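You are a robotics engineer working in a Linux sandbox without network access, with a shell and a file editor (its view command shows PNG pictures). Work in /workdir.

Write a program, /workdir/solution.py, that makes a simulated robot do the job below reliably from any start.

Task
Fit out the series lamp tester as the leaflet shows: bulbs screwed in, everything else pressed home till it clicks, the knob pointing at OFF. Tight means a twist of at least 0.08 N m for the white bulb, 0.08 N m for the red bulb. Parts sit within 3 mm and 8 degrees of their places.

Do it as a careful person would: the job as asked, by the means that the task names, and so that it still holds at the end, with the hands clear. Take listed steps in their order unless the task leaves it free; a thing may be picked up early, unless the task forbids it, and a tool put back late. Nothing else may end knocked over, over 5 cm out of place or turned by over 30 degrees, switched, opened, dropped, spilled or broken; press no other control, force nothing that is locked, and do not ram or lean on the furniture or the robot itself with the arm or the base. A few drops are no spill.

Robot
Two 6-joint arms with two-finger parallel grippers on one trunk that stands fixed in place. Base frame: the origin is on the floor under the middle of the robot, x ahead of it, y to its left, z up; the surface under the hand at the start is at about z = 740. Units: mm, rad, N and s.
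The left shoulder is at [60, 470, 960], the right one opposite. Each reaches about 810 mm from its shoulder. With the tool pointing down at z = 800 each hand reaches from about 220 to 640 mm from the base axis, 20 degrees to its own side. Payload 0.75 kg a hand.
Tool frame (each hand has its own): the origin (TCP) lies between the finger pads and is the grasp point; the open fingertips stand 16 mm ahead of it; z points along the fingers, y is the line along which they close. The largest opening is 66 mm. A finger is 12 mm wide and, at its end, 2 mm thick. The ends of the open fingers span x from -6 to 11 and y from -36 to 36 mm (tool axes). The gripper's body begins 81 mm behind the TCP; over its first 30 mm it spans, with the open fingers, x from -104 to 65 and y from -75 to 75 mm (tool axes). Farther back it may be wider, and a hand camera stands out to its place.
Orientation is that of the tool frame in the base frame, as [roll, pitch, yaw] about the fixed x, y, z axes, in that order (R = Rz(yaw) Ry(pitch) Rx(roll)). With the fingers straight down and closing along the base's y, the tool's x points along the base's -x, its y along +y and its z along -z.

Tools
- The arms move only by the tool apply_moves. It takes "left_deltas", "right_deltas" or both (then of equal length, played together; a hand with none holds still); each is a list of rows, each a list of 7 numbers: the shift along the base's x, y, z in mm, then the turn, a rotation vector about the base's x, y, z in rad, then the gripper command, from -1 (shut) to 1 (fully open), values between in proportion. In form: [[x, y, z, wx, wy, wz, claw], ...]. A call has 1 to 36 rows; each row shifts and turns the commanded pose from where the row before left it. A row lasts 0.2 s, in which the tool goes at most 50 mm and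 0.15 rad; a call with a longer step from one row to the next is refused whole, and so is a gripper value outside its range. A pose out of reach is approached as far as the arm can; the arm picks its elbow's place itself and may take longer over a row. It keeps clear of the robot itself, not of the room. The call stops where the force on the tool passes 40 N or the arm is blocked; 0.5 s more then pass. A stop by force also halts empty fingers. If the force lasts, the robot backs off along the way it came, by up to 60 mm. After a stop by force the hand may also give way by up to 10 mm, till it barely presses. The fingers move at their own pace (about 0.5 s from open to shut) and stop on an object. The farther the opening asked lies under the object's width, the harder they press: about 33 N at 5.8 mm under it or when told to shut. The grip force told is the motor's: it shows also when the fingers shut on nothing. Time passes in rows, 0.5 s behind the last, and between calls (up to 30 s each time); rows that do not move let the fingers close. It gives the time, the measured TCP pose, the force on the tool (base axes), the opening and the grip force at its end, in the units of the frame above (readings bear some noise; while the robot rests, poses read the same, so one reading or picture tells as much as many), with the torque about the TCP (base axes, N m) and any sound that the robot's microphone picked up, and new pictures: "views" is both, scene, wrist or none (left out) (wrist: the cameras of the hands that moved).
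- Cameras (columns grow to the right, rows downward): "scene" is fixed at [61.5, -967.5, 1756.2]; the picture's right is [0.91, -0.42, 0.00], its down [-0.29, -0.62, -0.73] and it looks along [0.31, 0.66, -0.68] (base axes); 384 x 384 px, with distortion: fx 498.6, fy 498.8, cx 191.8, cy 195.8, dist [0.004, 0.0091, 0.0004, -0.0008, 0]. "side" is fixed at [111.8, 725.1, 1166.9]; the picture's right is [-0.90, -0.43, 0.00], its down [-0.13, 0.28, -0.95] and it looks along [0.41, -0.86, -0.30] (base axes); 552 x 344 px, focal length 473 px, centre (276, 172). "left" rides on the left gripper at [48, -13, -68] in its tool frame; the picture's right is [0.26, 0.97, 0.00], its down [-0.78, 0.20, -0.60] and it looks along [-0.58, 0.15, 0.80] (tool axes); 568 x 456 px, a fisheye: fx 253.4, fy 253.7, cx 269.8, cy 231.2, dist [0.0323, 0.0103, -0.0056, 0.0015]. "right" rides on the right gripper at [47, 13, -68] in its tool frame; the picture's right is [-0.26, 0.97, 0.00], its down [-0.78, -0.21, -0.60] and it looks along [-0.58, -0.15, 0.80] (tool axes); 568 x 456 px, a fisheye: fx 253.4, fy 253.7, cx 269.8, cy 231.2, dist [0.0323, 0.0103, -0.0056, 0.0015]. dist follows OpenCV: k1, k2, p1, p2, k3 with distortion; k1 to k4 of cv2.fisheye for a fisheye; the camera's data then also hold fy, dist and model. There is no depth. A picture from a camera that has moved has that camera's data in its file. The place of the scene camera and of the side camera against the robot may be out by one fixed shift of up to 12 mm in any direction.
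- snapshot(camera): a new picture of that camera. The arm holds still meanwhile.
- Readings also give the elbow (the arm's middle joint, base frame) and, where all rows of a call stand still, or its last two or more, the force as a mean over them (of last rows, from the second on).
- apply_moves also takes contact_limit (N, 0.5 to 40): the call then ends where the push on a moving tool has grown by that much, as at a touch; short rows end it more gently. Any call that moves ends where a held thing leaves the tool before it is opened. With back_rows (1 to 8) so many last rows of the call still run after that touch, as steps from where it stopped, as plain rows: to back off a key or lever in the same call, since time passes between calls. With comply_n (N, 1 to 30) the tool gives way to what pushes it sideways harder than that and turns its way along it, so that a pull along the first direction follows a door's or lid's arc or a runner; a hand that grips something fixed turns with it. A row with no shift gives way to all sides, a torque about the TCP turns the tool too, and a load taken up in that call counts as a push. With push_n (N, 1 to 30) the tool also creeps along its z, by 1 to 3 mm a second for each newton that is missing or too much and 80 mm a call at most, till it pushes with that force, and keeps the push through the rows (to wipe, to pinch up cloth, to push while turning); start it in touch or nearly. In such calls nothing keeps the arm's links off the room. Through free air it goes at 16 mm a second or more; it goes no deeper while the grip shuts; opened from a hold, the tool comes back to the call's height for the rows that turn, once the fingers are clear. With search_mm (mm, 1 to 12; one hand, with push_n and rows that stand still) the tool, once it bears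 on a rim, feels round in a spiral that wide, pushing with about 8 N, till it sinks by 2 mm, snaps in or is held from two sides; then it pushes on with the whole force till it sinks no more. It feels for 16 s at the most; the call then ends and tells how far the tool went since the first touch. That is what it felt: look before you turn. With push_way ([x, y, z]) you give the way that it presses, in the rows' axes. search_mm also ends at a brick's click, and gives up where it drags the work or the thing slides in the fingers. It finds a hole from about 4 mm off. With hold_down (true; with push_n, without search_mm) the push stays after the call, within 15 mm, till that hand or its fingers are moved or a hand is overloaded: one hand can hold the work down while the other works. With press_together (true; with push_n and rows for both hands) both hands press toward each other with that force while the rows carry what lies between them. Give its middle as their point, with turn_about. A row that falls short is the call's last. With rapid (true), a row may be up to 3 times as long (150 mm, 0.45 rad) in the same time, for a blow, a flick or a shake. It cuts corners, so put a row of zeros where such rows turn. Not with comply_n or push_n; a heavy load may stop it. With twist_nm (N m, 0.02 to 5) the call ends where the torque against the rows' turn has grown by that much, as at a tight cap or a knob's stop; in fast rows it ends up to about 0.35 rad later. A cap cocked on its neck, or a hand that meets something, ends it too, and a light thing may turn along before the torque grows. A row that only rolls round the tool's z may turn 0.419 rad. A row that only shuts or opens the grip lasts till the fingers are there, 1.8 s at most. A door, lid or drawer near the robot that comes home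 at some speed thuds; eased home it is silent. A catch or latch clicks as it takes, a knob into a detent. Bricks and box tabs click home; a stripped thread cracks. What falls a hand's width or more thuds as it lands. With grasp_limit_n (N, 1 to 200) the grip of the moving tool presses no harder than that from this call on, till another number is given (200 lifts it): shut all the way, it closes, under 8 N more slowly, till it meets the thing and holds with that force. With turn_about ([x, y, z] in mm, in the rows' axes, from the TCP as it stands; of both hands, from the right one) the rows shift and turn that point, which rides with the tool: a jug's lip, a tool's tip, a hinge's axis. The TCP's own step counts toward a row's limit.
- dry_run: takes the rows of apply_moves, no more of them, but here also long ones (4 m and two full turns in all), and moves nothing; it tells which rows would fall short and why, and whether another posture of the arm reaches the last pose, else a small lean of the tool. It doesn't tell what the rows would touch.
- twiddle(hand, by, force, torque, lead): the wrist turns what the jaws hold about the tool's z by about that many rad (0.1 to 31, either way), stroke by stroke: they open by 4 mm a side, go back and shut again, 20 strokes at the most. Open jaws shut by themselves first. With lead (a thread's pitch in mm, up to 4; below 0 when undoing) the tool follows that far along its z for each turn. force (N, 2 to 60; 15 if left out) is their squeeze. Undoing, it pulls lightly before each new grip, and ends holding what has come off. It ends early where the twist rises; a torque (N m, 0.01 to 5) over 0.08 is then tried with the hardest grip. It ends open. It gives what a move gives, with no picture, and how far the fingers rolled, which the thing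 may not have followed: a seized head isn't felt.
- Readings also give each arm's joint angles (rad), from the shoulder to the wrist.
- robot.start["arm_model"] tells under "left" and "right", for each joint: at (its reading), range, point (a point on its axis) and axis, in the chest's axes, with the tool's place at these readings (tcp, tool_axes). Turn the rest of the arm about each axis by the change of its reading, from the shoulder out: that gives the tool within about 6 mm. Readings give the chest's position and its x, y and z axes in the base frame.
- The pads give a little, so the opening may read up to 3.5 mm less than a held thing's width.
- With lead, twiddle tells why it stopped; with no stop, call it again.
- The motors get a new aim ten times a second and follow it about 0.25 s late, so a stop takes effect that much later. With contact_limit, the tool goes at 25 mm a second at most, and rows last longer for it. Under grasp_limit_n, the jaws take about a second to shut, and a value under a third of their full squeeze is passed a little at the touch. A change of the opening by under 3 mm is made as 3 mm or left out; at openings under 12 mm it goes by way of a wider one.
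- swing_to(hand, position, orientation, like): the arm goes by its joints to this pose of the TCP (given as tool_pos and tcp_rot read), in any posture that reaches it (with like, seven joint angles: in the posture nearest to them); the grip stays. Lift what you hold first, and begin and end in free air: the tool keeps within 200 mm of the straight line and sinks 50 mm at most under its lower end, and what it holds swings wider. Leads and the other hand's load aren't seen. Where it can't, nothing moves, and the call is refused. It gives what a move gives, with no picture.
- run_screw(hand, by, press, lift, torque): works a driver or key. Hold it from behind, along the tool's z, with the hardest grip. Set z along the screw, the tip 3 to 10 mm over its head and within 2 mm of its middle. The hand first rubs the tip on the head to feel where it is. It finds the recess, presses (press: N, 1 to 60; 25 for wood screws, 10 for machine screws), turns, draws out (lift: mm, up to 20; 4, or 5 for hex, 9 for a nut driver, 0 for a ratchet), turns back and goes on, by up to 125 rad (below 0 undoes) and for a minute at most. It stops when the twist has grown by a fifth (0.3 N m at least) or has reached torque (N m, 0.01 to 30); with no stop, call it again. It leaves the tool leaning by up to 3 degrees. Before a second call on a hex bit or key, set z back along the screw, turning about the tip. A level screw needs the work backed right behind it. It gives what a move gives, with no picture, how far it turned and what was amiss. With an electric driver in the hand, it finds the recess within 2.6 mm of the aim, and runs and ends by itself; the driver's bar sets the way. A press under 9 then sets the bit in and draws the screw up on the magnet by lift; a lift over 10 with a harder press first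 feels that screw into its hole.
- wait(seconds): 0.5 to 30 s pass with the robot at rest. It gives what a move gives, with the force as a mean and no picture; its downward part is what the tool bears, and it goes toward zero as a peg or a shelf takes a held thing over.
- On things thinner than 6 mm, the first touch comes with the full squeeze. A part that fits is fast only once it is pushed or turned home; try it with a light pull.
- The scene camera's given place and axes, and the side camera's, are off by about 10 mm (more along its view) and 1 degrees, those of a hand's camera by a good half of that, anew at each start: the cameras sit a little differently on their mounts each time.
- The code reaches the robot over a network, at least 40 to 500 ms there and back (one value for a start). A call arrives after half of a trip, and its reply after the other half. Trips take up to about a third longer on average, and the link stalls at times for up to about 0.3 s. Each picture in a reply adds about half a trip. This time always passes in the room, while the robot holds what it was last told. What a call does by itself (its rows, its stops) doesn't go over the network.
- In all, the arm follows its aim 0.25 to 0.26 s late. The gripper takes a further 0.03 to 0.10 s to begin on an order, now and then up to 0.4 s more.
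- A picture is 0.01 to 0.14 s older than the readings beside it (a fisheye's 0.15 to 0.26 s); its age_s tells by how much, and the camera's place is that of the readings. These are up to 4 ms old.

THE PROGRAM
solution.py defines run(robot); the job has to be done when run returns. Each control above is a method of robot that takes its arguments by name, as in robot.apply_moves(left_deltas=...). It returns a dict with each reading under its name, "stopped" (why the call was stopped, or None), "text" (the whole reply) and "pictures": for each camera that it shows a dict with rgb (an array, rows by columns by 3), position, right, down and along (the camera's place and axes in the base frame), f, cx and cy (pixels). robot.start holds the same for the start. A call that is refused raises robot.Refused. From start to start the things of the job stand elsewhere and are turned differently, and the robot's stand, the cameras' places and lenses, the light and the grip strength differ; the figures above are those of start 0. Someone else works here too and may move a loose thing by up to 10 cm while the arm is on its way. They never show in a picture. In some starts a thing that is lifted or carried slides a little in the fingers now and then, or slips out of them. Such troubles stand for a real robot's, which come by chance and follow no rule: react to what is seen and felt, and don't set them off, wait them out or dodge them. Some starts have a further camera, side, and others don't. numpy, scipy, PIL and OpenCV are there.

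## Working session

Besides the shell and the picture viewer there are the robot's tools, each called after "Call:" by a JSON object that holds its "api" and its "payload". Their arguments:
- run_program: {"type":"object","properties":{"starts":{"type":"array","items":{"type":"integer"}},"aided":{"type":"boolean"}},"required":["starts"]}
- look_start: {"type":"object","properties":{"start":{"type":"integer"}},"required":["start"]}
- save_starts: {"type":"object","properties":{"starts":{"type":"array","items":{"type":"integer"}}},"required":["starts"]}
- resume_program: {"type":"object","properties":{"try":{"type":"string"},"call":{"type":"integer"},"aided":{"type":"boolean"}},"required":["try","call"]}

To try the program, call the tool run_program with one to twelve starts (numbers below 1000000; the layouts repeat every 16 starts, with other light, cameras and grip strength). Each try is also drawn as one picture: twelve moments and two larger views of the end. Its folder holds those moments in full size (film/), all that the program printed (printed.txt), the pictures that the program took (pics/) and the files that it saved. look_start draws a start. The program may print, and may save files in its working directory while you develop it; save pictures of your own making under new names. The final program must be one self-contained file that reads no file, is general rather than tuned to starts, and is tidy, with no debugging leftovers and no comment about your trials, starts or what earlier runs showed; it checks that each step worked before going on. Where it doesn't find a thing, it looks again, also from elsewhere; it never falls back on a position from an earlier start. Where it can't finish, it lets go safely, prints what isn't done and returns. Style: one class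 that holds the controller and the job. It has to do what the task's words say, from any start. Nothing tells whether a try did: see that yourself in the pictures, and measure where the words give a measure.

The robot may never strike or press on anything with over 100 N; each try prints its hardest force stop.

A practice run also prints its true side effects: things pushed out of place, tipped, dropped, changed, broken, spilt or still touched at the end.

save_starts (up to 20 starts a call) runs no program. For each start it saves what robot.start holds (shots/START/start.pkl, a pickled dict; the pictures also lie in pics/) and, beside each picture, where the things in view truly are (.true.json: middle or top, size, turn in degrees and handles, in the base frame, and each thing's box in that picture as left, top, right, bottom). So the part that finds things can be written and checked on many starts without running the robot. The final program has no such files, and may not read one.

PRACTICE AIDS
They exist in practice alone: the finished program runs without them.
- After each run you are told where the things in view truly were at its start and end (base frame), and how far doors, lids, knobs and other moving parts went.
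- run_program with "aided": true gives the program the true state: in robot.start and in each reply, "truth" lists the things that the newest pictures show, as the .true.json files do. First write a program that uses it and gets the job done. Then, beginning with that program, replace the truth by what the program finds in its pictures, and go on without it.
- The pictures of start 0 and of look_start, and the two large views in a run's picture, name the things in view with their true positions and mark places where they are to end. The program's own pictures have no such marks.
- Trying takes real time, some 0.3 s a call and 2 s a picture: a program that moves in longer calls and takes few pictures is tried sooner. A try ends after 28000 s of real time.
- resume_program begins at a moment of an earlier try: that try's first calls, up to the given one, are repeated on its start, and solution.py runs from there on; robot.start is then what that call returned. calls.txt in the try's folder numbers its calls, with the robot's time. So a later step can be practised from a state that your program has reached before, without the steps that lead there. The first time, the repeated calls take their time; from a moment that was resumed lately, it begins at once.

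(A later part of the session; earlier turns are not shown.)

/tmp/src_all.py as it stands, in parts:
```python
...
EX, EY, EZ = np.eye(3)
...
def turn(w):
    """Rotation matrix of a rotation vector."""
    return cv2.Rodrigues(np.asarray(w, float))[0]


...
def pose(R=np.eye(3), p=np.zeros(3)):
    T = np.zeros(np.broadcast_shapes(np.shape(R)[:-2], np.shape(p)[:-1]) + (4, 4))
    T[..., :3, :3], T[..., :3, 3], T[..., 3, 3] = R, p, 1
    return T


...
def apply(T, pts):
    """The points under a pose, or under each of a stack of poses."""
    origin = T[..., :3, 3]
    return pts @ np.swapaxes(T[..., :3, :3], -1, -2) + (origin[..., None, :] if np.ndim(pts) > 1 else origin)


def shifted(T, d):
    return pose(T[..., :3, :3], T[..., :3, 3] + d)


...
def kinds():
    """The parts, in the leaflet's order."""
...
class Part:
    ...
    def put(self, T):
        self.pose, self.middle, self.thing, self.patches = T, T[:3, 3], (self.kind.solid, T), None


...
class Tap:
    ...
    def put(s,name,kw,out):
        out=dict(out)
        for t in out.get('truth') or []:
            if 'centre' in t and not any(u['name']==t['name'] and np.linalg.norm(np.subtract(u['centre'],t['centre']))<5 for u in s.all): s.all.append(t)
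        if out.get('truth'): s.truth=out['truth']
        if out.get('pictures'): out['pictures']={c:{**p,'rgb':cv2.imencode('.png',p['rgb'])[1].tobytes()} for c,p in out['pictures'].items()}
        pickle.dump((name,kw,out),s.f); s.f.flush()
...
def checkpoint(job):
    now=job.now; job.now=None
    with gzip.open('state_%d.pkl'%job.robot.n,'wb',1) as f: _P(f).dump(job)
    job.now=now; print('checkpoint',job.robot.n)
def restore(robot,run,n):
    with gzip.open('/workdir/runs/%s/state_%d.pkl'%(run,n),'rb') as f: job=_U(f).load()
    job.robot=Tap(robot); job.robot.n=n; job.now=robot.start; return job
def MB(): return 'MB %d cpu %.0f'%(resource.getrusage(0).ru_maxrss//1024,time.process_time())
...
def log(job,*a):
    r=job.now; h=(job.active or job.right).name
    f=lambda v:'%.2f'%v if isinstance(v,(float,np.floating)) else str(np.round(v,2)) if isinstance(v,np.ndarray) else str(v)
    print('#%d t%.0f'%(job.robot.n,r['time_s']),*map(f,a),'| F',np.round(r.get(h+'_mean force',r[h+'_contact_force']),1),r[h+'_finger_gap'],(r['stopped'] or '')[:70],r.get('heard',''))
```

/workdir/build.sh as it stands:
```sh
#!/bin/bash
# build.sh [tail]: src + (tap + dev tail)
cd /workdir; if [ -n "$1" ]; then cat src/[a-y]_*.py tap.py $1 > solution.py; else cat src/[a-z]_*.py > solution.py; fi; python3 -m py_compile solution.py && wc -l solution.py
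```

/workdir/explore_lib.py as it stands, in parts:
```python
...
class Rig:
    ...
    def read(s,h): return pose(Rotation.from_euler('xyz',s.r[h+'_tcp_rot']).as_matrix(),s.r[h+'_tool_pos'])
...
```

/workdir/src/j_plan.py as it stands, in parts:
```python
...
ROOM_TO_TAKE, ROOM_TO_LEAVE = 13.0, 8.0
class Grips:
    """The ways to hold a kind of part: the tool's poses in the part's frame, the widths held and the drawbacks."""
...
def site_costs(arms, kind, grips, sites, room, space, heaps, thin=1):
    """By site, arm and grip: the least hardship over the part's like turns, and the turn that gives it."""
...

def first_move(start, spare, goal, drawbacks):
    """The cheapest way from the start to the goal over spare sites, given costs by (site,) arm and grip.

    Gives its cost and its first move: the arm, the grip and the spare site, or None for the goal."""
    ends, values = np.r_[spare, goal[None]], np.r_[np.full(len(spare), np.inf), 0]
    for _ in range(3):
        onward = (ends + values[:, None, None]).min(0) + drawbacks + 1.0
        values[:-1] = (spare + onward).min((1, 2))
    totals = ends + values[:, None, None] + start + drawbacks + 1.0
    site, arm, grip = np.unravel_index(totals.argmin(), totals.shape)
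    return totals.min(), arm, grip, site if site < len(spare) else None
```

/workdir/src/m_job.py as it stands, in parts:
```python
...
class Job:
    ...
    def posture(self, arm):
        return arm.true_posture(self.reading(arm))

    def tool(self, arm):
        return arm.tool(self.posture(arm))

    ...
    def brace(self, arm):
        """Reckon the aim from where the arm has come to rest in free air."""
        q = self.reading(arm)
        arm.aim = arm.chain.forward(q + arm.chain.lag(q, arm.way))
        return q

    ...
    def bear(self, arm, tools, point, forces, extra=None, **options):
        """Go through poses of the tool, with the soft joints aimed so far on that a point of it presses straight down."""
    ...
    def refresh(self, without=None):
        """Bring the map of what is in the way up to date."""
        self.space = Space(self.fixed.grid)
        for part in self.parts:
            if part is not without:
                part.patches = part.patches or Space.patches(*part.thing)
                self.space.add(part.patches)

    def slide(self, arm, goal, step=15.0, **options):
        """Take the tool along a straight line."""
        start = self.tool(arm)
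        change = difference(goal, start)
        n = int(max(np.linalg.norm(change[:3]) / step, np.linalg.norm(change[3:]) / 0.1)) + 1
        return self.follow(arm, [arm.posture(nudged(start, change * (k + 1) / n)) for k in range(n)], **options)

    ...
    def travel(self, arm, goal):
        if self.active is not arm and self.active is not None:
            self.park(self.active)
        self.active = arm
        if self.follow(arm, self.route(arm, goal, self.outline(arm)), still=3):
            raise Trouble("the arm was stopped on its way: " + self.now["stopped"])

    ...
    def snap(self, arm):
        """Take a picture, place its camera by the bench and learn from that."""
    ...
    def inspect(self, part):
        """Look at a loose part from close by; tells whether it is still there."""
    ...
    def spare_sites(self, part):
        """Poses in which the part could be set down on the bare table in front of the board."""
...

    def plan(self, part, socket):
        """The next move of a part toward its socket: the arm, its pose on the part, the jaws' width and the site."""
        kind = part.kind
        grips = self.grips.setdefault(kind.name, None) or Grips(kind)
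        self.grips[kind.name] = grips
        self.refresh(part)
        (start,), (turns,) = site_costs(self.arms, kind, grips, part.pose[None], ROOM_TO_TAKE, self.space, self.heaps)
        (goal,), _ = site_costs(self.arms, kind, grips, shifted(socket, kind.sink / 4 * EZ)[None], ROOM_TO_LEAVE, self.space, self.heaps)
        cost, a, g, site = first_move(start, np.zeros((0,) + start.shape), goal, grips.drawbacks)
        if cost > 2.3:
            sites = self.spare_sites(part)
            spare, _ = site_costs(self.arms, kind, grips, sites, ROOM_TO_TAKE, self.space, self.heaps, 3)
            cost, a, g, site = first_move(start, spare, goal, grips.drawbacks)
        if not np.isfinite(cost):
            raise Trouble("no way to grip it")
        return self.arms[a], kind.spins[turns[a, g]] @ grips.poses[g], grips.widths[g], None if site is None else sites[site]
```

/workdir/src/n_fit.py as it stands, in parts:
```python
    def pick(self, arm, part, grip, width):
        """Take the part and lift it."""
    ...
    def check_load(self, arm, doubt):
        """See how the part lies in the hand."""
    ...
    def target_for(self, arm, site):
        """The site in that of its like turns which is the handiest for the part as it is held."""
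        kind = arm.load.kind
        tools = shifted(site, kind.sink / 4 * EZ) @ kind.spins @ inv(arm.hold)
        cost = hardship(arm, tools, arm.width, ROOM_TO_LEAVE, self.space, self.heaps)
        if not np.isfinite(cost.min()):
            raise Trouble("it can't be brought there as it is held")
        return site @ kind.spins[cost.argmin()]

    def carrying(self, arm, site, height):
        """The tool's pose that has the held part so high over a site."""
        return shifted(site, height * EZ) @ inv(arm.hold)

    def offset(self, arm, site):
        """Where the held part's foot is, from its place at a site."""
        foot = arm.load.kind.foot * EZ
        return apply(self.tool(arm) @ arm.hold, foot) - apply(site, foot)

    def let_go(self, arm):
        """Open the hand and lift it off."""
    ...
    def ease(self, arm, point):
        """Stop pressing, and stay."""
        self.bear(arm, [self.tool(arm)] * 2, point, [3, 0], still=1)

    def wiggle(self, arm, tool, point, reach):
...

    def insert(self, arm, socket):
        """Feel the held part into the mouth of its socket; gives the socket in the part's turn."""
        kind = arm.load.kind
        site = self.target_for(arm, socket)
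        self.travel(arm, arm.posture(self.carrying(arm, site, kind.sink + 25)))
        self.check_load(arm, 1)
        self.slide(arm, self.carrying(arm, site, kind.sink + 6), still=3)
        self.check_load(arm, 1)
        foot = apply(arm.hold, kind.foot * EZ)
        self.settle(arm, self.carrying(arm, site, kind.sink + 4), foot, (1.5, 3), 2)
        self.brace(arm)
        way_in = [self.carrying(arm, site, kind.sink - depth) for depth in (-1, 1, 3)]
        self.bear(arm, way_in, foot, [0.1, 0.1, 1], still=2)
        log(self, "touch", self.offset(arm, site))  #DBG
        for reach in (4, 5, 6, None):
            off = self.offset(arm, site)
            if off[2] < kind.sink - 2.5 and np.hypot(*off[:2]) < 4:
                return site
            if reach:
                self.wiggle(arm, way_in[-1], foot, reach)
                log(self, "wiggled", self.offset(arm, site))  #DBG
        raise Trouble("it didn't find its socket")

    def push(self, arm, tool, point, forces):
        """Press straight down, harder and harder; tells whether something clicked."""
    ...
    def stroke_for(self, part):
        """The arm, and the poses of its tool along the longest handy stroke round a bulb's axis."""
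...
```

View /workdir/v/a.png

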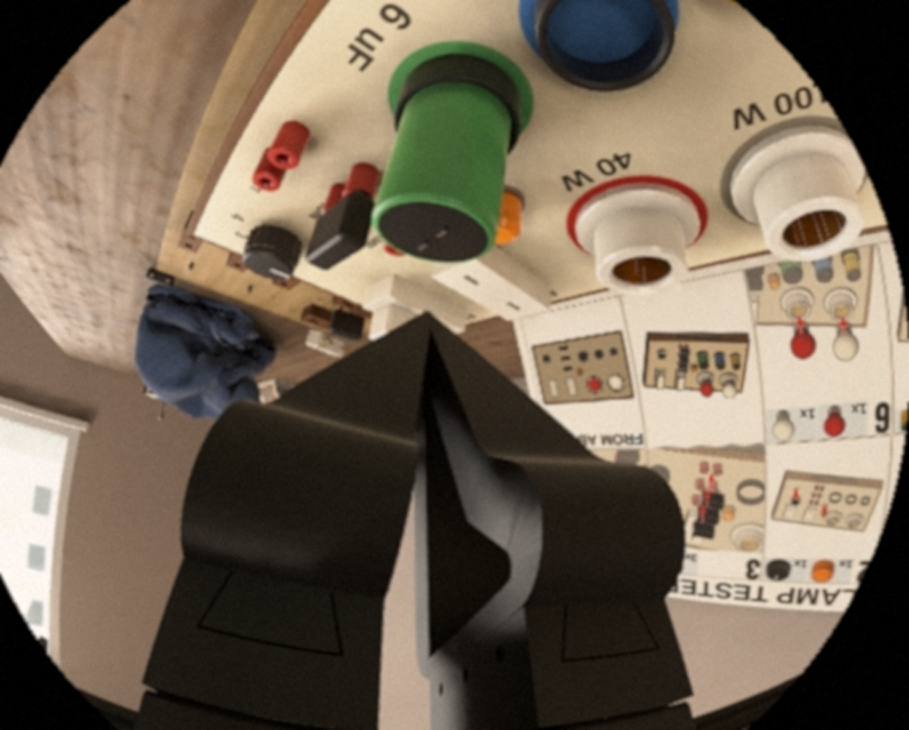

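```bash
cd /workdir; python3 - <<'E'
s=open('src/j_plan.py').read()
a=s.index('def first_move')
s=s[:a]+'''def first_move(start, spare, goal, drawbacks):
    """The cheapest way from the start to the goal over spare sites, given costs by (site,) arm and grip.

    Gives the arm and the grip of its first move, and the costs of the whole way by where that move ends: the goal comes last."""
    ends, values = np.r_[spare, goal[None]], np.r_[np.full(len(spare), np.inf), 0]
    for _ in range(3):
        onward = (ends + values[:, None, None]).min(0) + drawbacks + 1.0
        values[:-1] = (spare + onward).min((1, 2))
    totals = ends + values[:, None, None] + start + drawbacks + 1.0
    _, arm, grip = np.unravel_index(totals.argmin(), totals.shape)
    return arm, grip, totals[:, arm, grip]
'''
open('src/j_plan.py','w').write(s)
s=open('src/m_job.py').read()
a=s.index('    def plan(self')
s=s[:a]+'''    def plan(self, part, socket):
        """The next move of a part toward its socket: its cost, the arm, its pose on the part, the jaws' width,
        and the sites to which it may go, the best first."""
        kind = part.kind
        grips = self.grips[kind.name] = self.grips.get(kind.name) or Grips(kind)
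        self.refresh(part)
        (start,), (turns,) = site_costs(self.arms, kind, grips, part.pose[None], ROOM_TO_TAKE, self.space, self.heaps)
        (goal,), _ = site_costs(self.arms, kind, grips, shifted(socket, kind.sink / 4 * EZ)[None], ROOM_TO_LEAVE, self.space, self.heaps)
        sites = []
        a, g, costs = first_move(start, np.zeros((0,) + start.shape), goal, grips.drawbacks)
        if costs.min() > 2.3:
            sites = self.spare_sites(part)
            spare, _ = site_costs(self.arms, kind, grips, sites, ROOM_TO_TAKE, self.space, self.heaps, 3)
            a, g, costs = first_move(start, spare, goal, grips.drawbacks)
        sites = [[*sites, socket][k] for k in np.argsort(costs)[:6] if np.isfinite(costs[k])]
        return costs.min(), self.arms[a], kind.spins[turns[a, g]] @ grips.poses[g], grips.widths[g], sites
'''
open('src/m_job.py','w').write(s)
s=open('src/n_fit.py').read()
s=s.replace('''        self.bear(arm, [self.tool(arm)] * 2, point, [3, 0], still=1)
''','''        forces = np.r_[self.now[arm.name + "_contact_force"][2] - 10:0:-6, 0]
        self.bear(arm, [self.tool(arm)] * len(forces), point, forces, still=1)

    def set_down(self, arm, site):
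        """Put the held part down gently."""
        self.travel(arm, arm.posture(self.carrying(arm, site, 30)))
        self.check_load(arm, 1)
        self.slide(arm, self.carrying(arm, site, 8), still=2)
        point = arm.hold[:3, 3]
        self.brace(arm)
        self.bear(arm, [self.carrying(arm, site, height) for height in (5, 2, 0, -2)], point, [0.1] * 4, still=2)
        log(self, "set down", self.offset(arm, site))  #DBG
        self.ease(arm, point)
        self.let_go(arm)
''')
s=s.replace('''        kind = arm.load.kind
        site = self.target_for(arm, socket)
        self.travel''','''        kind = arm.load.kind
        self.travel''').replace('''    def insert(self, arm, socket):
        """Feel the held part into the mouth of its socket; gives the socket in the part's turn."""''','''    def insert(self, arm, site):
        """Feel the held part into the mouth of its socket."""''').replace("                return site\n","                return\n")
open('src/n_fit.py','w').write(s)
E
cat > exp11.py <<'E'
FORCES=(10,14,18,22,26,30,33,36)
def bt(job,name): return [(t['centre'],t['yaw'],t['tilt']) for t in job.robot.truth if t['name']==name]
def run(robot):
    job=restore(robot,'012_start0',69); job.sounds=''; name='red bulb'
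    kind=job.kinds[name]; socket=kind.sockets[0]
    part=[p for p in job.parts if p.kind is kind][0]
    for i in range(3):
        print(job.inspect(part))
        cost,arm,grip,width,sites=job.plan(part,socket); print(cost,arm.name,width,grip[:3,2:].T.ravel(),[s[:3,3] for s in sites])
        job.pick(arm,part,grip,width); site=job.target_for(arm,sites[0])
        if sites[0] is socket: break
        job.set_down(arm,site)
    job.insert(arm,site); foot=apply(arm.hold,kind.foot*EZ); checkpoint(job)
    off=job.offset(arm,site); tool=shifted(job.carrying(arm,site,0),off*[1,1,0])
    job.push(arm,tool,foot,(7,)); log(job,'eased',job.offset(arm,site)); job.let_go(arm); job.slide(arm,job.tool(arm),still=3); job.snap(arm); print(bt(job,name),part.middle)
    part.put(shifted(site,(part.middle[2]-site[2,3])*EZ)); checkpoint(job)
    arm,tools=job.stroke_for(part); print(arm.name,len(tools),tools[0][:3,2],arm.posture(tools[[0,-1]]))
    print(MB())
E
./build.sh exp11.py
```

```text
1874 solution.py
```

Call:
{"api": "resume_program", "payload": {"try": "012_start0", "call": 69, "aided": true}}

```text
start 0: the program ran to its end; ended at 219 s after 46 calls; force stops 0; side effects: none; picture: runs/016_start0/film.png
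truly, at the start (base frame, mm): white bulb middle [590.0, 219.0, 769.0], turned 25.0 degrees; red bulb middle [674.0, 241.0, 768.0], turned 176.0 degrees; china fuse carrier middle [670.0, -437.0, 757.0], turned -90.0 degrees; china fuse carrier middle [630.0, -365.0, 768.0], turned -90.0 degrees; yellow test capacitor middle [476.0, 186.0, 762.0], turned -76.0 degrees; blue test capacitor middle [415.0, 66.0, 760.0], turned 128.0 degrees; green test capacitor middle [389.0, 131.0, 757.0], turned 4.0 degrees; black shorting link middle [625.0, -310.0, 768.0], turned 12.0 degrees; black shorting link middle [444.0, -431.0, 753.0], turned -1.0 degrees; black shorting link middle [598.0, -407.0, 755.0], turned 175.0 degrees; regulator knob middle [501.0, -359.0, 758.0], turned -144.0 degrees; orange neon lens middle [526.0, -438.0, 748.0], turned 96.0 degrees; series lamp tester middle [560.0, -65.0, 782.0], turned -90.0 degrees; tester job board middle [560.0, -65.0, 753.0], turned -90.0 degrees
truly, at the end (base frame, mm): white bulb middle [590.0, 219.0, 769.0], turned 26.0 degrees; red bulb middle [612.0, -25.0, 842.0], turned -151.0 degrees; china fuse carrier middle [670.0, -437.0, 757.0], turned -90.0 degrees; china fuse carrier middle [630.0, -365.0, 768.0], turned -90.0 degrees; yellow test capacitor middle [476.0, 186.0, 762.0], turned -76.0 degrees; blue test capacitor middle [415.0, 66.0, 760.0], turned 127.0 degrees; green test capacitor middle [389.0, 131.0, 757.0], turned 4.0 degrees; black shorting link middle [625.0, -310.0, 768.0], turned 12.0 degrees; black shorting link middle [444.0, -431.0, 753.0], turned -1.0 degrees; black shorting link middle [598.0, -407.0, 755.0], turned 175.0 degrees; regulator knob middle [501.0, -359.0, 758.0], turned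 -144.0 degrees; orange neon lens middle [526.0, -438.0, 748.0], turned 96.0 degrees; series lamp tester middle [560.0, -65.0, 782.0], turned -90.0 degrees; tester job board middle [560.0, -65.0, 753.0], turned -90.0 degrees; tester leaflet middle [836.0, 9.0, 873.0], turned -91.0 degrees
True
2.6797774443775415 left 45 [-0.87  0.    0.5   7.31 -0.   -1.33] [array([-190.  ,   25.  ,   22.38]), array([-190.  ,   25.  ,   22.38]), array([-190.  ,   25.  ,   22.38]), array([-190.  ,  -75.  ,   22.38]), array([-190.  ,   25.  ,   22.38]), array([-230.  ,  290.  ,   22.38])]
#77 t152 before the grip [-0.29  0.05 -0.49  0.01  0.01 -0.  ] 0.39 | F [-0.5 -0.   1.2] 57.8  
#81 t158 at the grip [-0.12  1.23 -1.15] 0.00 | F [-7.4  1.8  1.8] 57.8  
#82 t159 gap 42.50 45 | F [-7.8  1.9  1.8] 42.5  
#84 t161 in hand [ 0.62 -0.16 -0.9  -0.01  0.02 -0.01] 0.33 0.28 | F [ 2.4 -0.6 -2.7] 42.5  
#86 t166 in hand [-0.59  0.11 -0.1  -0.   -0.02 -0.  ] 0.23 0.40 | F [0.4 0.  1. ] 42.5  
#88 t169 set down [ 0.68 -0.39  0.16] | F [-1.   1.8  3.4] 42.5  
True
1.2316107074916363 right 45 [-0.35 -0.61 -0.71  3.36  5.82  3.18] [array([ 52. ,  40. , 114.8])]
#98 t194 before the grip [-0.32  0.52 -0.02 -0.01 -0.   -0.01] 0.64 | F [0.3 0.8 1.8] 57.8  
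#101 t199 at the grip [0.32 0.06 0.69] 0.00 | F [-0.7 -0.8  1.7] 57.8  
#102 t200 gap 42.20 45 | F [-1.5 -2.   2.3] 42.2  
#104 t202 in hand [-1.52  0.32  0.69  0.    0.    0.  ] 0.74 0.50 | F [-0.2  0.3 -3.1] 42.2  
#106 t208 in hand [ 0.23  0.13  0.13 -0.    0.   -0.  ] 0.68 0.54 | F [-2.6 -2.8  0.8] 42.2  
#108 t210 in hand [-0.04 -0.01  0.11 -0.   -0.   -0.  ] 0.68 0.58 | F [0.3 0.1 1.6] 42.2  
#109 t212 touch [-0.43  1.33  6.83] | F [0.9 0.3 1.1] 42.2  
checkpoint 109
#110 t214 push 7 3 [-0.37 -0.39  0.7 ] 0.00 | F [-7.9 -7.3  6.7] 42.2  
#111 t215 eased [-1.07  0.87  0.93] | F [-3.9 -5.   1.5] 42.2  
[([612.0, -25.0, 842.0], -151.0, 0)] [ 51.25  40.95 115.73]
checkpoint 115
right 12 [ 0.23  0.71 -0.67] [[ 0.54  1.04  0.73  0.75  0.82 -1.09]
 [ 0.82  1.04  0.74 -0.74  0.81  1.09]]
MB 190 cpu 3
```

```bash
cd /workdir; cat $(ls -dt runs/* | head -1)/printed.txt | cut -c1-260
```

```text
True
2.6797774443775415 left 45 [-0.87  0.    0.5   7.31 -0.   -1.33] [array([-190.  ,   25.  ,   22.38]), array([-190.  ,   25.  ,   22.38]), array([-190.  ,   25.  ,   22.38]), array([-190.  ,  -75.  ,   22.38]), array([-190.  ,   25.  ,   22.38]), array([-230.  
#77 t152 before the grip [-0.29  0.05 -0.49  0.01  0.01 -0.  ] 0.39 | F [-0.5 -0.   1.2] 57.8  
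#81 t158 at the grip [-0.12  1.23 -1.15] 0.00 | F [-7.4  1.8  1.8] 57.8  
#82 t159 gap 42.50 45 | F [-7.8  1.9  1.8] 42.5  
#84 t161 in hand [ 0.62 -0.16 -0.9  -0.01  0.02 -0.01] 0.33 0.28 | F [ 2.4 -0.6 -2.7] 42.5  
#86 t166 in hand [-0.59  0.11 -0.1  -0.   -0.02 -0.  ] 0.23 0.40 | F [0.4 0.  1. ] 42.5  
#88 t169 set down [ 0.68 -0.39  0.16] | F [-1.   1.8  3.4] 42.5  
True
1.2316107074916363 right 45 [-0.35 -0.61 -0.71  3.36  5.82  3.18] [array([ 52. ,  40. , 114.8])]
#98 t194 before the grip [-0.32  0.52 -0.02 -0.01 -0.   -0.01] 0.64 | F [0.3 0.8 1.8] 57.8  
#101 t199 at the grip [0.32 0.06 0.69] 0.00 | F [-0.7 -0.8  1.7] 57.8  
#102 t200 gap 42.20 45 | F [-1.5 -2.   2.3] 42.2  
#104 t202 in hand [-1.52  0.32  0.69  0.    0.    0.  ] 0.74 0.50 | F [-0.2  0.3 -3.1] 42.2  
#106 t208 in hand [ 0.23  0.13  0.13 -0.    0.   -0.  ] 0.68 0.54 | F [-2.6 -2.8  0.8] 42.2  
#108 t210 in hand [-0.04 -0.01  0.11 -0.   -0.   -0.  ] 0.68 0.58 | F [0.3 0.1 1.6] 42.2  
#109 t212 touch [-0.43  1.33  6.83] | F [0.9 0.3 1.1] 42.2  
checkpoint 109
#110 t214 push 7 3 [-0.37 -0.39  0.7 ] 0.00 | F [-7.9 -7.3  6.7] 42.2  
#111 t215 eased [-1.07  0.87  0.93] | F [-3.9 -5.   1.5] 42.2  
[([612.0, -25.0, 842.0], -151.0, 0)] [ 51.25  40.95 115.73]
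checkpoint 115
right 12 [ 0.23  0.71 -0.67] [[ 0.54  1.04  0.73  0.75  0.82 -1.09]
 [ 0.82  1.04  0.74 -0.74  0.81  1.09]]
MB 190 cpu 3
```

```bash
cd /workdir && ls && wc -l src/*.py && cat build.sh && cat tap.py
```

```text
__pycache__
build.sh
dev.py
exp10.py
exp11.py
exp2.py
exp3.py
exp4.py
exp5.py
exp6.py
exp7.py
exp8.py
exp9.py
explore_lib.py
fitbench.py
fitfinger.py
fitpaints.py
fitparts.py
mon.py
pics
runs
sfm.py
shots
solution.py
src
start0
survey.py
t1.py
t10.py
t11.py
t12.py
t13.py
t14.py
t15.py
t16.py
t17.py
t18.py
t19.py
t2.py
t20.py
t21.py
t22.py
t23.py
t24.py
t25.py
t26.py
t27.py
t28.py
t29.py
t3.py
t30.py
t31.py
t32.py
t33.py
t34.py
t35.py
t4.py
t5.py
t6.py
t7.py
t8.py
t9.py
tap.py
v
  151 src/a_kin.py
   33 src/b_cam.py
  193 src/c_shapes.py
  121 src/d_world.py
   63 src/e_hand.py
  241 src/f_vision.py
  238 src/g_find.py
   90 src/h_space.py
   81 src/i_arm.py
   77 src/j_plan.py
  344 src/m_job.py
  180 src/n_fit.py
 1812 total
#!/bin/bash
# build.sh [tail]: src + (tap + dev tail)
cd /workdir; if [ -n "$1" ]; then cat src/[a-y]_*.py tap.py $1 > solution.py; else cat src/[a-z]_*.py > solution.py; fi; python3 -m py_compile solution.py && wc -l solution.py


import pickle, traceback, zlib
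class Tap:
    """dev only: records every call"""
    def __init__(s,robot):
        s.r=robot; s.start=robot.start; s.Refused=robot.Refused; s.f=open('calls.pkl','wb'); s.n=0; s.all=[]; s.truth=robot.start.get('truth'); s.put('start',{},robot.start)
    def put(s,name,kw,out):
        out=dict(out)
        for t in out.get('truth') or []:
            if 'centre' in t and not any(u['name']==t['name'] and np.linalg.norm(np.subtract(u['centre'],t['centre']))<5 for u in s.all): s.all.append(t)
        if out.get('truth'): s.truth=out['truth']
        if out.get('pictures'): out['pictures']={c:{**p,'rgb':cv2.imencode('.png',p['rgb'])[1].tobytes()} for c,p in out['pictures'].items()}
        pickle.dump((name,kw,out),s.f); s.f.flush()
    def note(s,*a): pickle.dump(('note',a,None),s.f)
    def __getattr__(s,name):
        def call(**kw):
            out=getattr(s.r,name)(**kw); s.n+=1; s.put(name,kw,out); return out
        return call
np.set_printoptions(suppress=True,linewidth=200,precision=2)
import resource, gzip
class _P(pickle.Pickler):
    def persistent_id(s,o):
        if isinstance(o,type) and globals().get(o.__name__) is o: return o.__name__
        if type(o).__name__ in('Tap','Replay'): return 'ROBOT'
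class _U(pickle.Unpickler):
    def persistent_load(s,n): return None if n=='ROBOT' else globals()[n]
def checkpoint(job):
    now=job.now; job.now=None
    with gzip.open('state_%d.pkl'%job.robot.n,'wb',1) as f: _P(f).dump(job)
    job.now=now; print('checkpoint',job.robot.n)
def restore(robot,run,n):
    with gzip.open('/workdir/runs/%s/state_%d.pkl'%(run,n),'rb') as f: job=_U(f).load()
    job.robot=Tap(robot); job.robot.n=n; job.now=robot.start; return job
def MB(): return 'MB %d cpu %.0f'%(resource.getrusage(0).ru_maxrss//1024,time.process_time())
def show(job,arm,tag,site=None):
    r=job.now; h=arm.name; s=''
    if site is not None:
        T=job.tool(arm)@arm.hold; f=np.array([0,0,arm.load.kind.foot]); s='foot %s rot %s'%((apply(T,f)-apply(site,f)).round(1),np.degrees(difference(T,site)[3:]).round(1))
    print(tag,'#%d t%.0f'%(job.robot.n,r['time_s']),s,'F',np.round(r.get(h+'_mean force',r[h+'_contact_force']),1),'gap',job.gap(arm),(r['stopped'] or '')[:60],r.get('heard',''))
def log(job,*a):
    r=job.now; h=(job.active or job.right).name
    f=lambda v:'%.2f'%v if isinstance(v,(float,np.floating)) else str(np.round(v,2)) if isinstance(v,np.ndarray) else str(v)
    print('#%d t%.0f'%(job.robot.n,r['time_s']),*map(f,a),'| F',np.round(r.get(h+'_mean force',r[h+'_contact_force']),1),r[h+'_finger_gap'],(r['stopped'] or '')[:70],r.get('heard',''))
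```

```bash
cd /workdir && cat src/a_kin.py src/b_cam.py src/c_shapes.py
```

```text
import time

import cv2
import numpy as np
from scipy import ndimage
from scipy.spatial.transform import Rotation

# ---------------------------------------------------------------- geometry

EX, EY, EZ = np.eye(3)


def unit(v):
    v = np.asarray(v, float)
    return v / np.maximum(np.linalg.norm(v, axis=-1, keepdims=True), 1e-12)


def turn(w):
    """Rotation matrix of a rotation vector."""
    return cv2.Rodrigues(np.asarray(w, float))[0]


def rotvec(R):
    return Rotation.from_matrix(R[:3, :3]).as_rotvec()


def pose(R=np.eye(3), p=np.zeros(3)):
    T = np.zeros(np.broadcast_shapes(np.shape(R)[:-2], np.shape(p)[:-1]) + (4, 4))
    T[..., :3, :3], T[..., :3, 3], T[..., 3, 3] = R, p, 1
    return T


def at(*p):
    return pose(p=np.array(p, float))


def inv(T):
    R = np.swapaxes(T[..., :3, :3], -1, -2)
    return pose(R, -(R @ T[..., :3, 3:])[..., 0])


def apply(T, pts):
    """The points under a pose, or under each of a stack of poses."""
    origin = T[..., :3, 3]
    return pts @ np.swapaxes(T[..., :3, :3], -1, -2) + (origin[..., None, :] if np.ndim(pts) > 1 else origin)


def shifted(T, d):
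    return pose(T[..., :3, :3], T[..., :3, 3] + d)


def nudged(T, x):
    """T shifted by x[:3] and turned about its origin by x[3:], in its parent's axes."""
    return pose(turn(x[3:]) @ T[:3, :3], T[:3, 3] + x[:3])


def difference(A, B):
    """The nudge that takes B to A."""
    return np.r_[A[:3, 3] - B[:3, 3], rotvec(A[:3, :3] @ B[:3, :3].T)]


def turned_about(T, point, w):
    R = turn(w)
    return pose(R @ T[:3, :3], point + R @ (T[:3, 3] - point))


def frame(z, x_hint):
    """Axes with the given z, and x as near to the hint as possible."""
    z = unit(z)
    x = np.asarray(x_hint, float) - z * np.dot(x_hint, z)
    if np.linalg.norm(x) < 1e-6:
        x = np.cross(z, EY if abs(z[1]) < 0.9 else EX)
    x = unit(x)
    return np.c_[x, np.cross(z, x), z]


def angle_between(a, b):
    return float(np.arccos(np.clip(np.dot(unit(a), unit(b)), -1, 1)))


def rot(axis, a):
    """The rotation about a coordinate axis (0, 1 or 2), for an angle or an array of angles."""
    R = np.zeros(np.shape(a) + (3, 3))
    i, j = (axis + 1) % 3, (axis + 2) % 3
    R[..., axis, axis], R[..., i, i], R[..., j, j], R[..., j, i], R[..., i, j] = 1, np.cos(a), np.cos(a), np.sin(a), -np.sin(a)
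    return R


def rot_x(a):
    return rot(0, a)


def rot_y(a):
    return rot(1, a)


def rot_z(a):
    return rot(2, a)


def combinations(*values):
    return [g.ravel() for g in np.meshgrid(*values, indexing="ij")]


def around(n):
    return np.arange(n) * 2 * np.pi / n


def wrap(a):
    return (a + np.pi) % (2 * np.pi) - np.pi


class Chain:
    """Kinematics of one arm: waist, shoulder, elbow and a three-axis wrist. Takes stacks of postures and poses."""

    JOINTS = [0, 1, 3, 4, 5, 6]
    UPPER, BEND, FORE, HAND = np.hypot(300.0, 60.0), np.arctan2(60.0, 300.0), 300.0, 199.75

    def __init__(self, model, chest):
        self.shoulder = np.array(model["point"][1]) + chest
        self.sign = np.sign(model["axis"][0][2])
        self.low, self.high = np.array(model["range"])[self.JOINTS].T

    def forward(self, q):
        q, s = np.moveaxis(q, -1, 0), self.sign
        waist = rot_z(s * q[0])
        upper, fore = waist @ rot_y(q[1] + self.BEND), waist @ rot_y(q[1] + q[2])
        R = fore @ rot_z(s * q[3]) @ rot_y(q[4]) @ rot_z(s * q[5])
        return pose(R, self.shoulder + self.UPPER * upper[..., 2] + self.FORE * fore[..., 2] + self.HAND * R[..., 2])

    def inverse(self, T):
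        """The posture with the elbow up and the wrist bent down; out of reach, the arm is straight."""
        s = self.sign
        w = T[..., :3, 3] - self.HAND * T[..., :3, 2] - self.shoulder
        c = np.clip(((w * w).sum(-1) - self.UPPER ** 2 - self.FORE ** 2) / (2 * self.UPPER * self.FORE), -1, 1)
        bend, waist = np.arccos(c), np.arctan2(w[..., 1], w[..., 0])
        upper = np.arctan2(np.hypot(w[..., 0], w[..., 1]), w[..., 2]) - np.arctan2(self.FORE * np.sin(bend), self.UPPER + self.FORE * c)
        M = rot_y(-upper - bend) @ rot_z(-waist) @ T[..., :3, :3]
        return np.stack([s * waist, upper - self.BEND, bend + self.BEND, s * np.arctan2(M[..., 1, 2], M[..., 0, 2]),
                         np.arccos(np.clip(M[..., 2, 2], -1, 1)), s * np.arctan2(M[..., 2, 1], -M[..., 2, 0])], -1)

    def margin(self, q):
        """How far, in rad, a posture is from the joints' ends, from a straight elbow and from a straight wrist."""
        limits = np.minimum(q - self.low, self.high - q).min(-1) - 0.03
        return np.minimum(limits, np.minimum(q[..., 2] - self.BEND - 0.3, q[..., 4] - 0.2))

    def lag(self, q, way):
        """How far a joint's aim is ahead of it when it has last moved that way: by its sag and by its friction."""
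        elbow = 0.65 * np.sin(q[1] + q[2]) + 0.25 * self.forward(q)[:3, 2] @ rot_z(self.sign * q[0]) @ EX
        loads = np.array([0, 1.1 * np.sin(q[1] + self.BEND) + elbow, elbow, 0, 0, 0])
        return way * (np.array([0.003, 0.003, 0.002, 0.003, 0.002, 0.003]) + 0.0065 * np.abs(loads)) - 0.015 * loads


# ---------------------------------------------------------------- pictures

class Lens:
    """A fisheye's projection, in the camera's own axes."""

    def __init__(self, picture):
        self.f = np.array([picture["f"], picture.get("fy", picture["f"])])
        self.c = np.array([picture["cx"], picture["cy"]])
        self.k = np.array(picture["dist"])
        self.height, self.width = picture["rgb"].shape[:2]
        self.angles = np.linspace(0, 1.6, 400)
        self.radii = self.radius(self.angles)
        v, u = np.mgrid[:self.height, :self.width]
        self.pixels = np.stack([u, v], -1).astype(float)
        self.rim = np.hypot(u - self.c[0], v - self.c[1]) > 1.15 * self.f[0]
        self.rim[[0, -1]] = self.rim[:, [0, -1]] = True

    def radius(self, a):
        a2, k = a * a, self.k
        return a * (1 + a2 * (k[0] + a2 * (k[1] + a2 * (k[2] + a2 * k[3]))))

    def project(self, P):
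        r = np.maximum(np.hypot(P[..., 0], P[..., 1]), 1e-9)
        a = np.minimum(np.arctan2(r, P[..., 2]), 1.6)
        return P[..., :2] * (self.radius(a) / r)[..., None] * self.f + self.c

    def rays(self, uv):
        m = (np.asarray(uv, float) - self.c) / self.f
        r = np.maximum(np.hypot(m[..., 0], m[..., 1]), 1e-9)
        a = np.interp(r, self.radii, self.angles)
        return np.concatenate([m * (np.sin(a) / r)[..., None], np.cos(a)[..., None]], -1)


# ---------------------------------------------------------------- shapes

def spaced(length, step):
    n = max(1, int(length / step + 0.5))
    return (np.arange(n) + 0.5) / n


class Box:
    """An upright block; `bevel` rounds its edges."""

    def __init__(self, x, y, z0, z1, size_x, size_y, paint, bevel=0.0):
        self.centre = np.array([x, y, (z0 + z1) / 2])
        self.half = np.array([size_x, size_y, z1 - z0]) / 2
        self.paint, self.bevel, self.reach = paint, bevel, np.linalg.norm(self.half)

    def hit(self, eye, rays):
        d = np.where(np.abs(rays) < 1e-9, 1e-9, rays)
        mid, span = (self.centre - eye) / d, self.half / np.abs(d)
        near, far = (mid - span).max(1), (mid + span).min(1)
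        ok = (near <= far) & (near > 0)
        if self.bevel:
            p = eye + rays * np.where(ok, (near + far) / 2, 0)[:, None]
            ok &= self.distance(p) < 0.1
        return np.where(ok, near, np.inf), np.full(len(rays), self.paint)

    def outline(self, eye, step):
        points, ways = [], []
        core = self.half - self.bevel
        e = eye - self.centre
        for a in range(3):
            if core[a] < 0.3:
                continue
            b, c = (a + 1) % 3, (a + 2) % 3
            for sb, sc in ((1, 1), (1, -1), (-1, 1), (-1, -1)):
                if (sb * e[b] > self.half[b]) == (sc * e[c] > self.half[c]):
                    continue
                t = spaced(2 * core[a], step)
                p = np.zeros((len(t), 3))
                p[:, a], p[:, b], p[:, c] = (2 * t - 1) * core[a], sb * core[b], sc * core[c]
                out = unit(np.cross(np.eye(3)[a], p[0] - e))
                out *= np.sign(out[b] * sb + out[c] * sc)
                points.append(self.centre + p + self.bevel * out)
                ways.append(np.tile(np.eye(3)[a], (len(t), 1)))
        return points, ways

    def distance(self, P):
        d = np.abs(P - self.centre) - (self.half - self.bevel)
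        return np.linalg.norm(np.maximum(d, 0), axis=-1) + np.minimum(d.max(-1), 0) - self.bevel

    def skin(self, step):
        p = np.stack(combinations(*[np.linspace(-h, h, int(2 * h / step) + 2) for h in self.half]), -1)
        p = p[(np.abs(p) > self.half - 1e-6).any(1)]
        core = np.clip(p, self.bevel - self.half, self.half - self.bevel)
        return self.centre + core + self.bevel * unit(p - core)


class Round:
    """An upright cylinder or cone; `bore` is (radius, depth, wall's paint, floor's paint)."""

    def __init__(self, x, y, z0, z1, radius, paint, top_radius=None, bore=None):
        self.centre = np.array([x, y, (z0 + z1) / 2])
        self.half, self.paint, self.bore = (z1 - z0) / 2, paint, bore
        self.radii = (radius, radius if top_radius is None else top_radius)
        self.mean, self.slope = np.mean(self.radii), (self.radii[1] - radius) / (z1 - z0)
        self.reach = np.hypot(max(self.radii), self.half)

    def hit(self, eye, rays):
        e, (dx, dy, dz) = eye - self.centre, rays.T
        dz = np.where(np.abs(dz) < 1e-9, 1e-9, dz)
        r = self.mean + self.slope * e[2]
        a = dx * dx + dy * dy - (self.slope * dz) ** 2
        a = np.where(np.abs(a) < 1e-12, 1e-12, a)
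        b = e[0] * dx + e[1] * dy - r * self.slope * dz
        disc = b * b - a * (e[0] ** 2 + e[1] ** 2 - r * r)
        side = (-b - np.sqrt(np.maximum(disc, 0))) / a
        t = np.where((disc > 0) & (side > 0) & (np.abs(e[2] + side * dz) <= self.half), side, np.inf)
        up = int(e[2] > 0)
        cap = ((2 * up - 1) * self.half - e[2]) / dz
        off = np.hypot(e[0] + cap * dx, e[1] + cap * dy)
        on_cap = (off <= self.radii[up]) & (cap > 0) & (abs(e[2]) > self.half)
        t = np.where(on_cap, cap, t)
        paint = np.full(len(rays), self.paint)
        if self.bore and up:
            radius, depth, wall, floor = self.bore
            down = (self.half - depth - e[2]) / dz
            on_floor = np.hypot(e[0] + down * dx, e[1] + down * dy) < radius
            paint = np.where(on_cap & (off < radius), np.where(on_floor, floor, wall), paint)
        return t, paint

    def outline(self, eye, step):
        e = eye - self.centre
        rings = [(self.radii[1], self.half)] + ([(self.radii[0], -self.half)] if self.half > 0.3 else [])
        if self.bore:
            rings += [(self.bore[0], self.half), (self.bore[0], self.half - self.bore[1])]
        points, ways = [], []
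        for r, z in rings:
            a = 2 * np.pi * spaced(2 * np.pi * r, step)
            points.append(self.centre + np.c_[r * np.cos(a), r * np.sin(a), np.full(len(a), z)])
            ways.append(np.c_[-np.sin(a), np.cos(a), 0 * a])
        c = (self.mean + self.slope * e[2]) / max(np.hypot(e[0], e[1]), 1e-6)
        if abs(c) < 1 and self.half > 0.9:
            z = (2 * spaced(2 * self.half, step) - 1) * self.half
            for a in np.arctan2(e[1], e[0]) + np.array([-1, 1]) * np.arccos(c):
                out = np.array([np.cos(a), np.sin(a), 0])
                points.append(self.centre + np.outer(self.mean + self.slope * z, out) + np.outer(z, EZ))
                ways.append(np.tile(unit(EZ + self.slope * out), (len(z), 1)))
        return points, ways

    def distance(self, P):
        p = P - self.centre
        z = np.clip(p[..., 2], -self.half, self.half)
        dr, dz = np.hypot(p[..., 0], p[..., 1]) - self.mean - self.slope * z, np.abs(p[..., 2]) - self.half
        distance = np.hypot(np.maximum(dr, 0), np.maximum(dz, 0)) + np.minimum(np.maximum(dr, dz), 0)
        if self.bore:
            return np.maximum(distance, np.minimum(self.bore[0] - np.hypot(p[..., 0], p[..., 1]), p[..., 2] - self.half + self.bore[1]))
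        return distance

    def skin(self, step):
        rings = [(self.mean + self.slope * z, z) for z in np.linspace(-self.half, self.half, int(2 * self.half / step) + 2)]
        for r, z in zip(self.radii, (-self.half, self.half)):
            rings += [(inner, z) for inner in np.arange(r - step, 0, -step)]
        return self.centre + np.concatenate([circle(r, z, step) for r, z in rings])


class Ball:
    def __init__(self, z, radius, paint):
        self.centre, self.reach, self.paint = np.array([0, 0, z], float), radius, paint

    def hit(self, eye, rays):
        e = self.centre - eye
        b = rays @ e
        disc = b * b - e @ e + self.reach ** 2
        return np.where((disc > 0) & (b > 0), b - np.sqrt(np.abs(disc)), np.inf), np.full(len(rays), self.paint)

    def outline(self, eye, step):
        e = eye - self.centre
        c = min(self.reach / np.linalg.norm(e), 0.99)
        ring, R = circle(self.reach * np.sqrt(1 - c * c), self.reach * c, step), frame(e, EX)
        return [self.centre + ring @ R.T], [unit(np.cross(EZ, ring)) @ R.T]

    def distance(self, P):
        return np.linalg.norm(P - self.centre, axis=-1) - self.reach

    def skin(self, step):
        a = np.pi * spaced(np.pi * self.reach, step)
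        return self.centre + np.concatenate([circle(self.reach * np.sin(b), self.reach * np.cos(b), step) for b in a])


def circle(radius, z, step):
    a = 2 * np.pi * spaced(2 * np.pi * radius, min(step, radius))
    return np.c_[radius * np.cos(a), radius * np.sin(a), np.full(len(a), z)]


class Solid:
    """A rigid thing made of boxes, cylinders and balls."""

    def __init__(self, pieces):
        self.pieces = pieces
        self.centres = np.array([p.centre for p in pieces])
        self.reaches = np.array([p.reach for p in pieces])

    def cast(self, eye, rays):
        """For each ray: the distance to the thing, the piece that it meets and the paint there."""
        e = self.centres - eye
        along = e @ rays.T
        d2, r2 = (e * e).sum(1)[:, None], self.reaches[:, None] ** 2
        close = (d2 - along ** 2 < r2) & ((along > 0) | (d2 < r2))
        depth, piece, paint = np.full(len(rays), np.inf), np.full(len(rays), -1), np.full(len(rays), -1)
        for k in np.flatnonzero(close.any(1)):
            i = np.flatnonzero(close[k])
            t, p = self.pieces[k].hit(eye, rays[i])
            first = t < depth[i]
            i = i[first]
            depth[i], piece[i], paint[i] = t[first], k, p[first]
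        return depth, piece, paint

    def outline(self, eye, spacing):
        """Points that may lie on an edge in a picture from `eye`, their tangents and their pieces."""
        points, ways, owners = [], [], []
        for k, piece in enumerate(self.pieces):
            p, w = piece.outline(eye, spacing * max(np.linalg.norm(piece.centre - eye), 0.6 * piece.reach))
            points += p
            ways += w
            owners += [np.full(len(q), k) for q in p]
        return np.concatenate(points), np.concatenate(ways), np.concatenate(owners)

    def distance(self, P):
        return np.min([p.distance(P) for p in self.pieces], 0)

    def skin(self, step):
        return np.concatenate([p.skin(step) for p in self.pieces])
```

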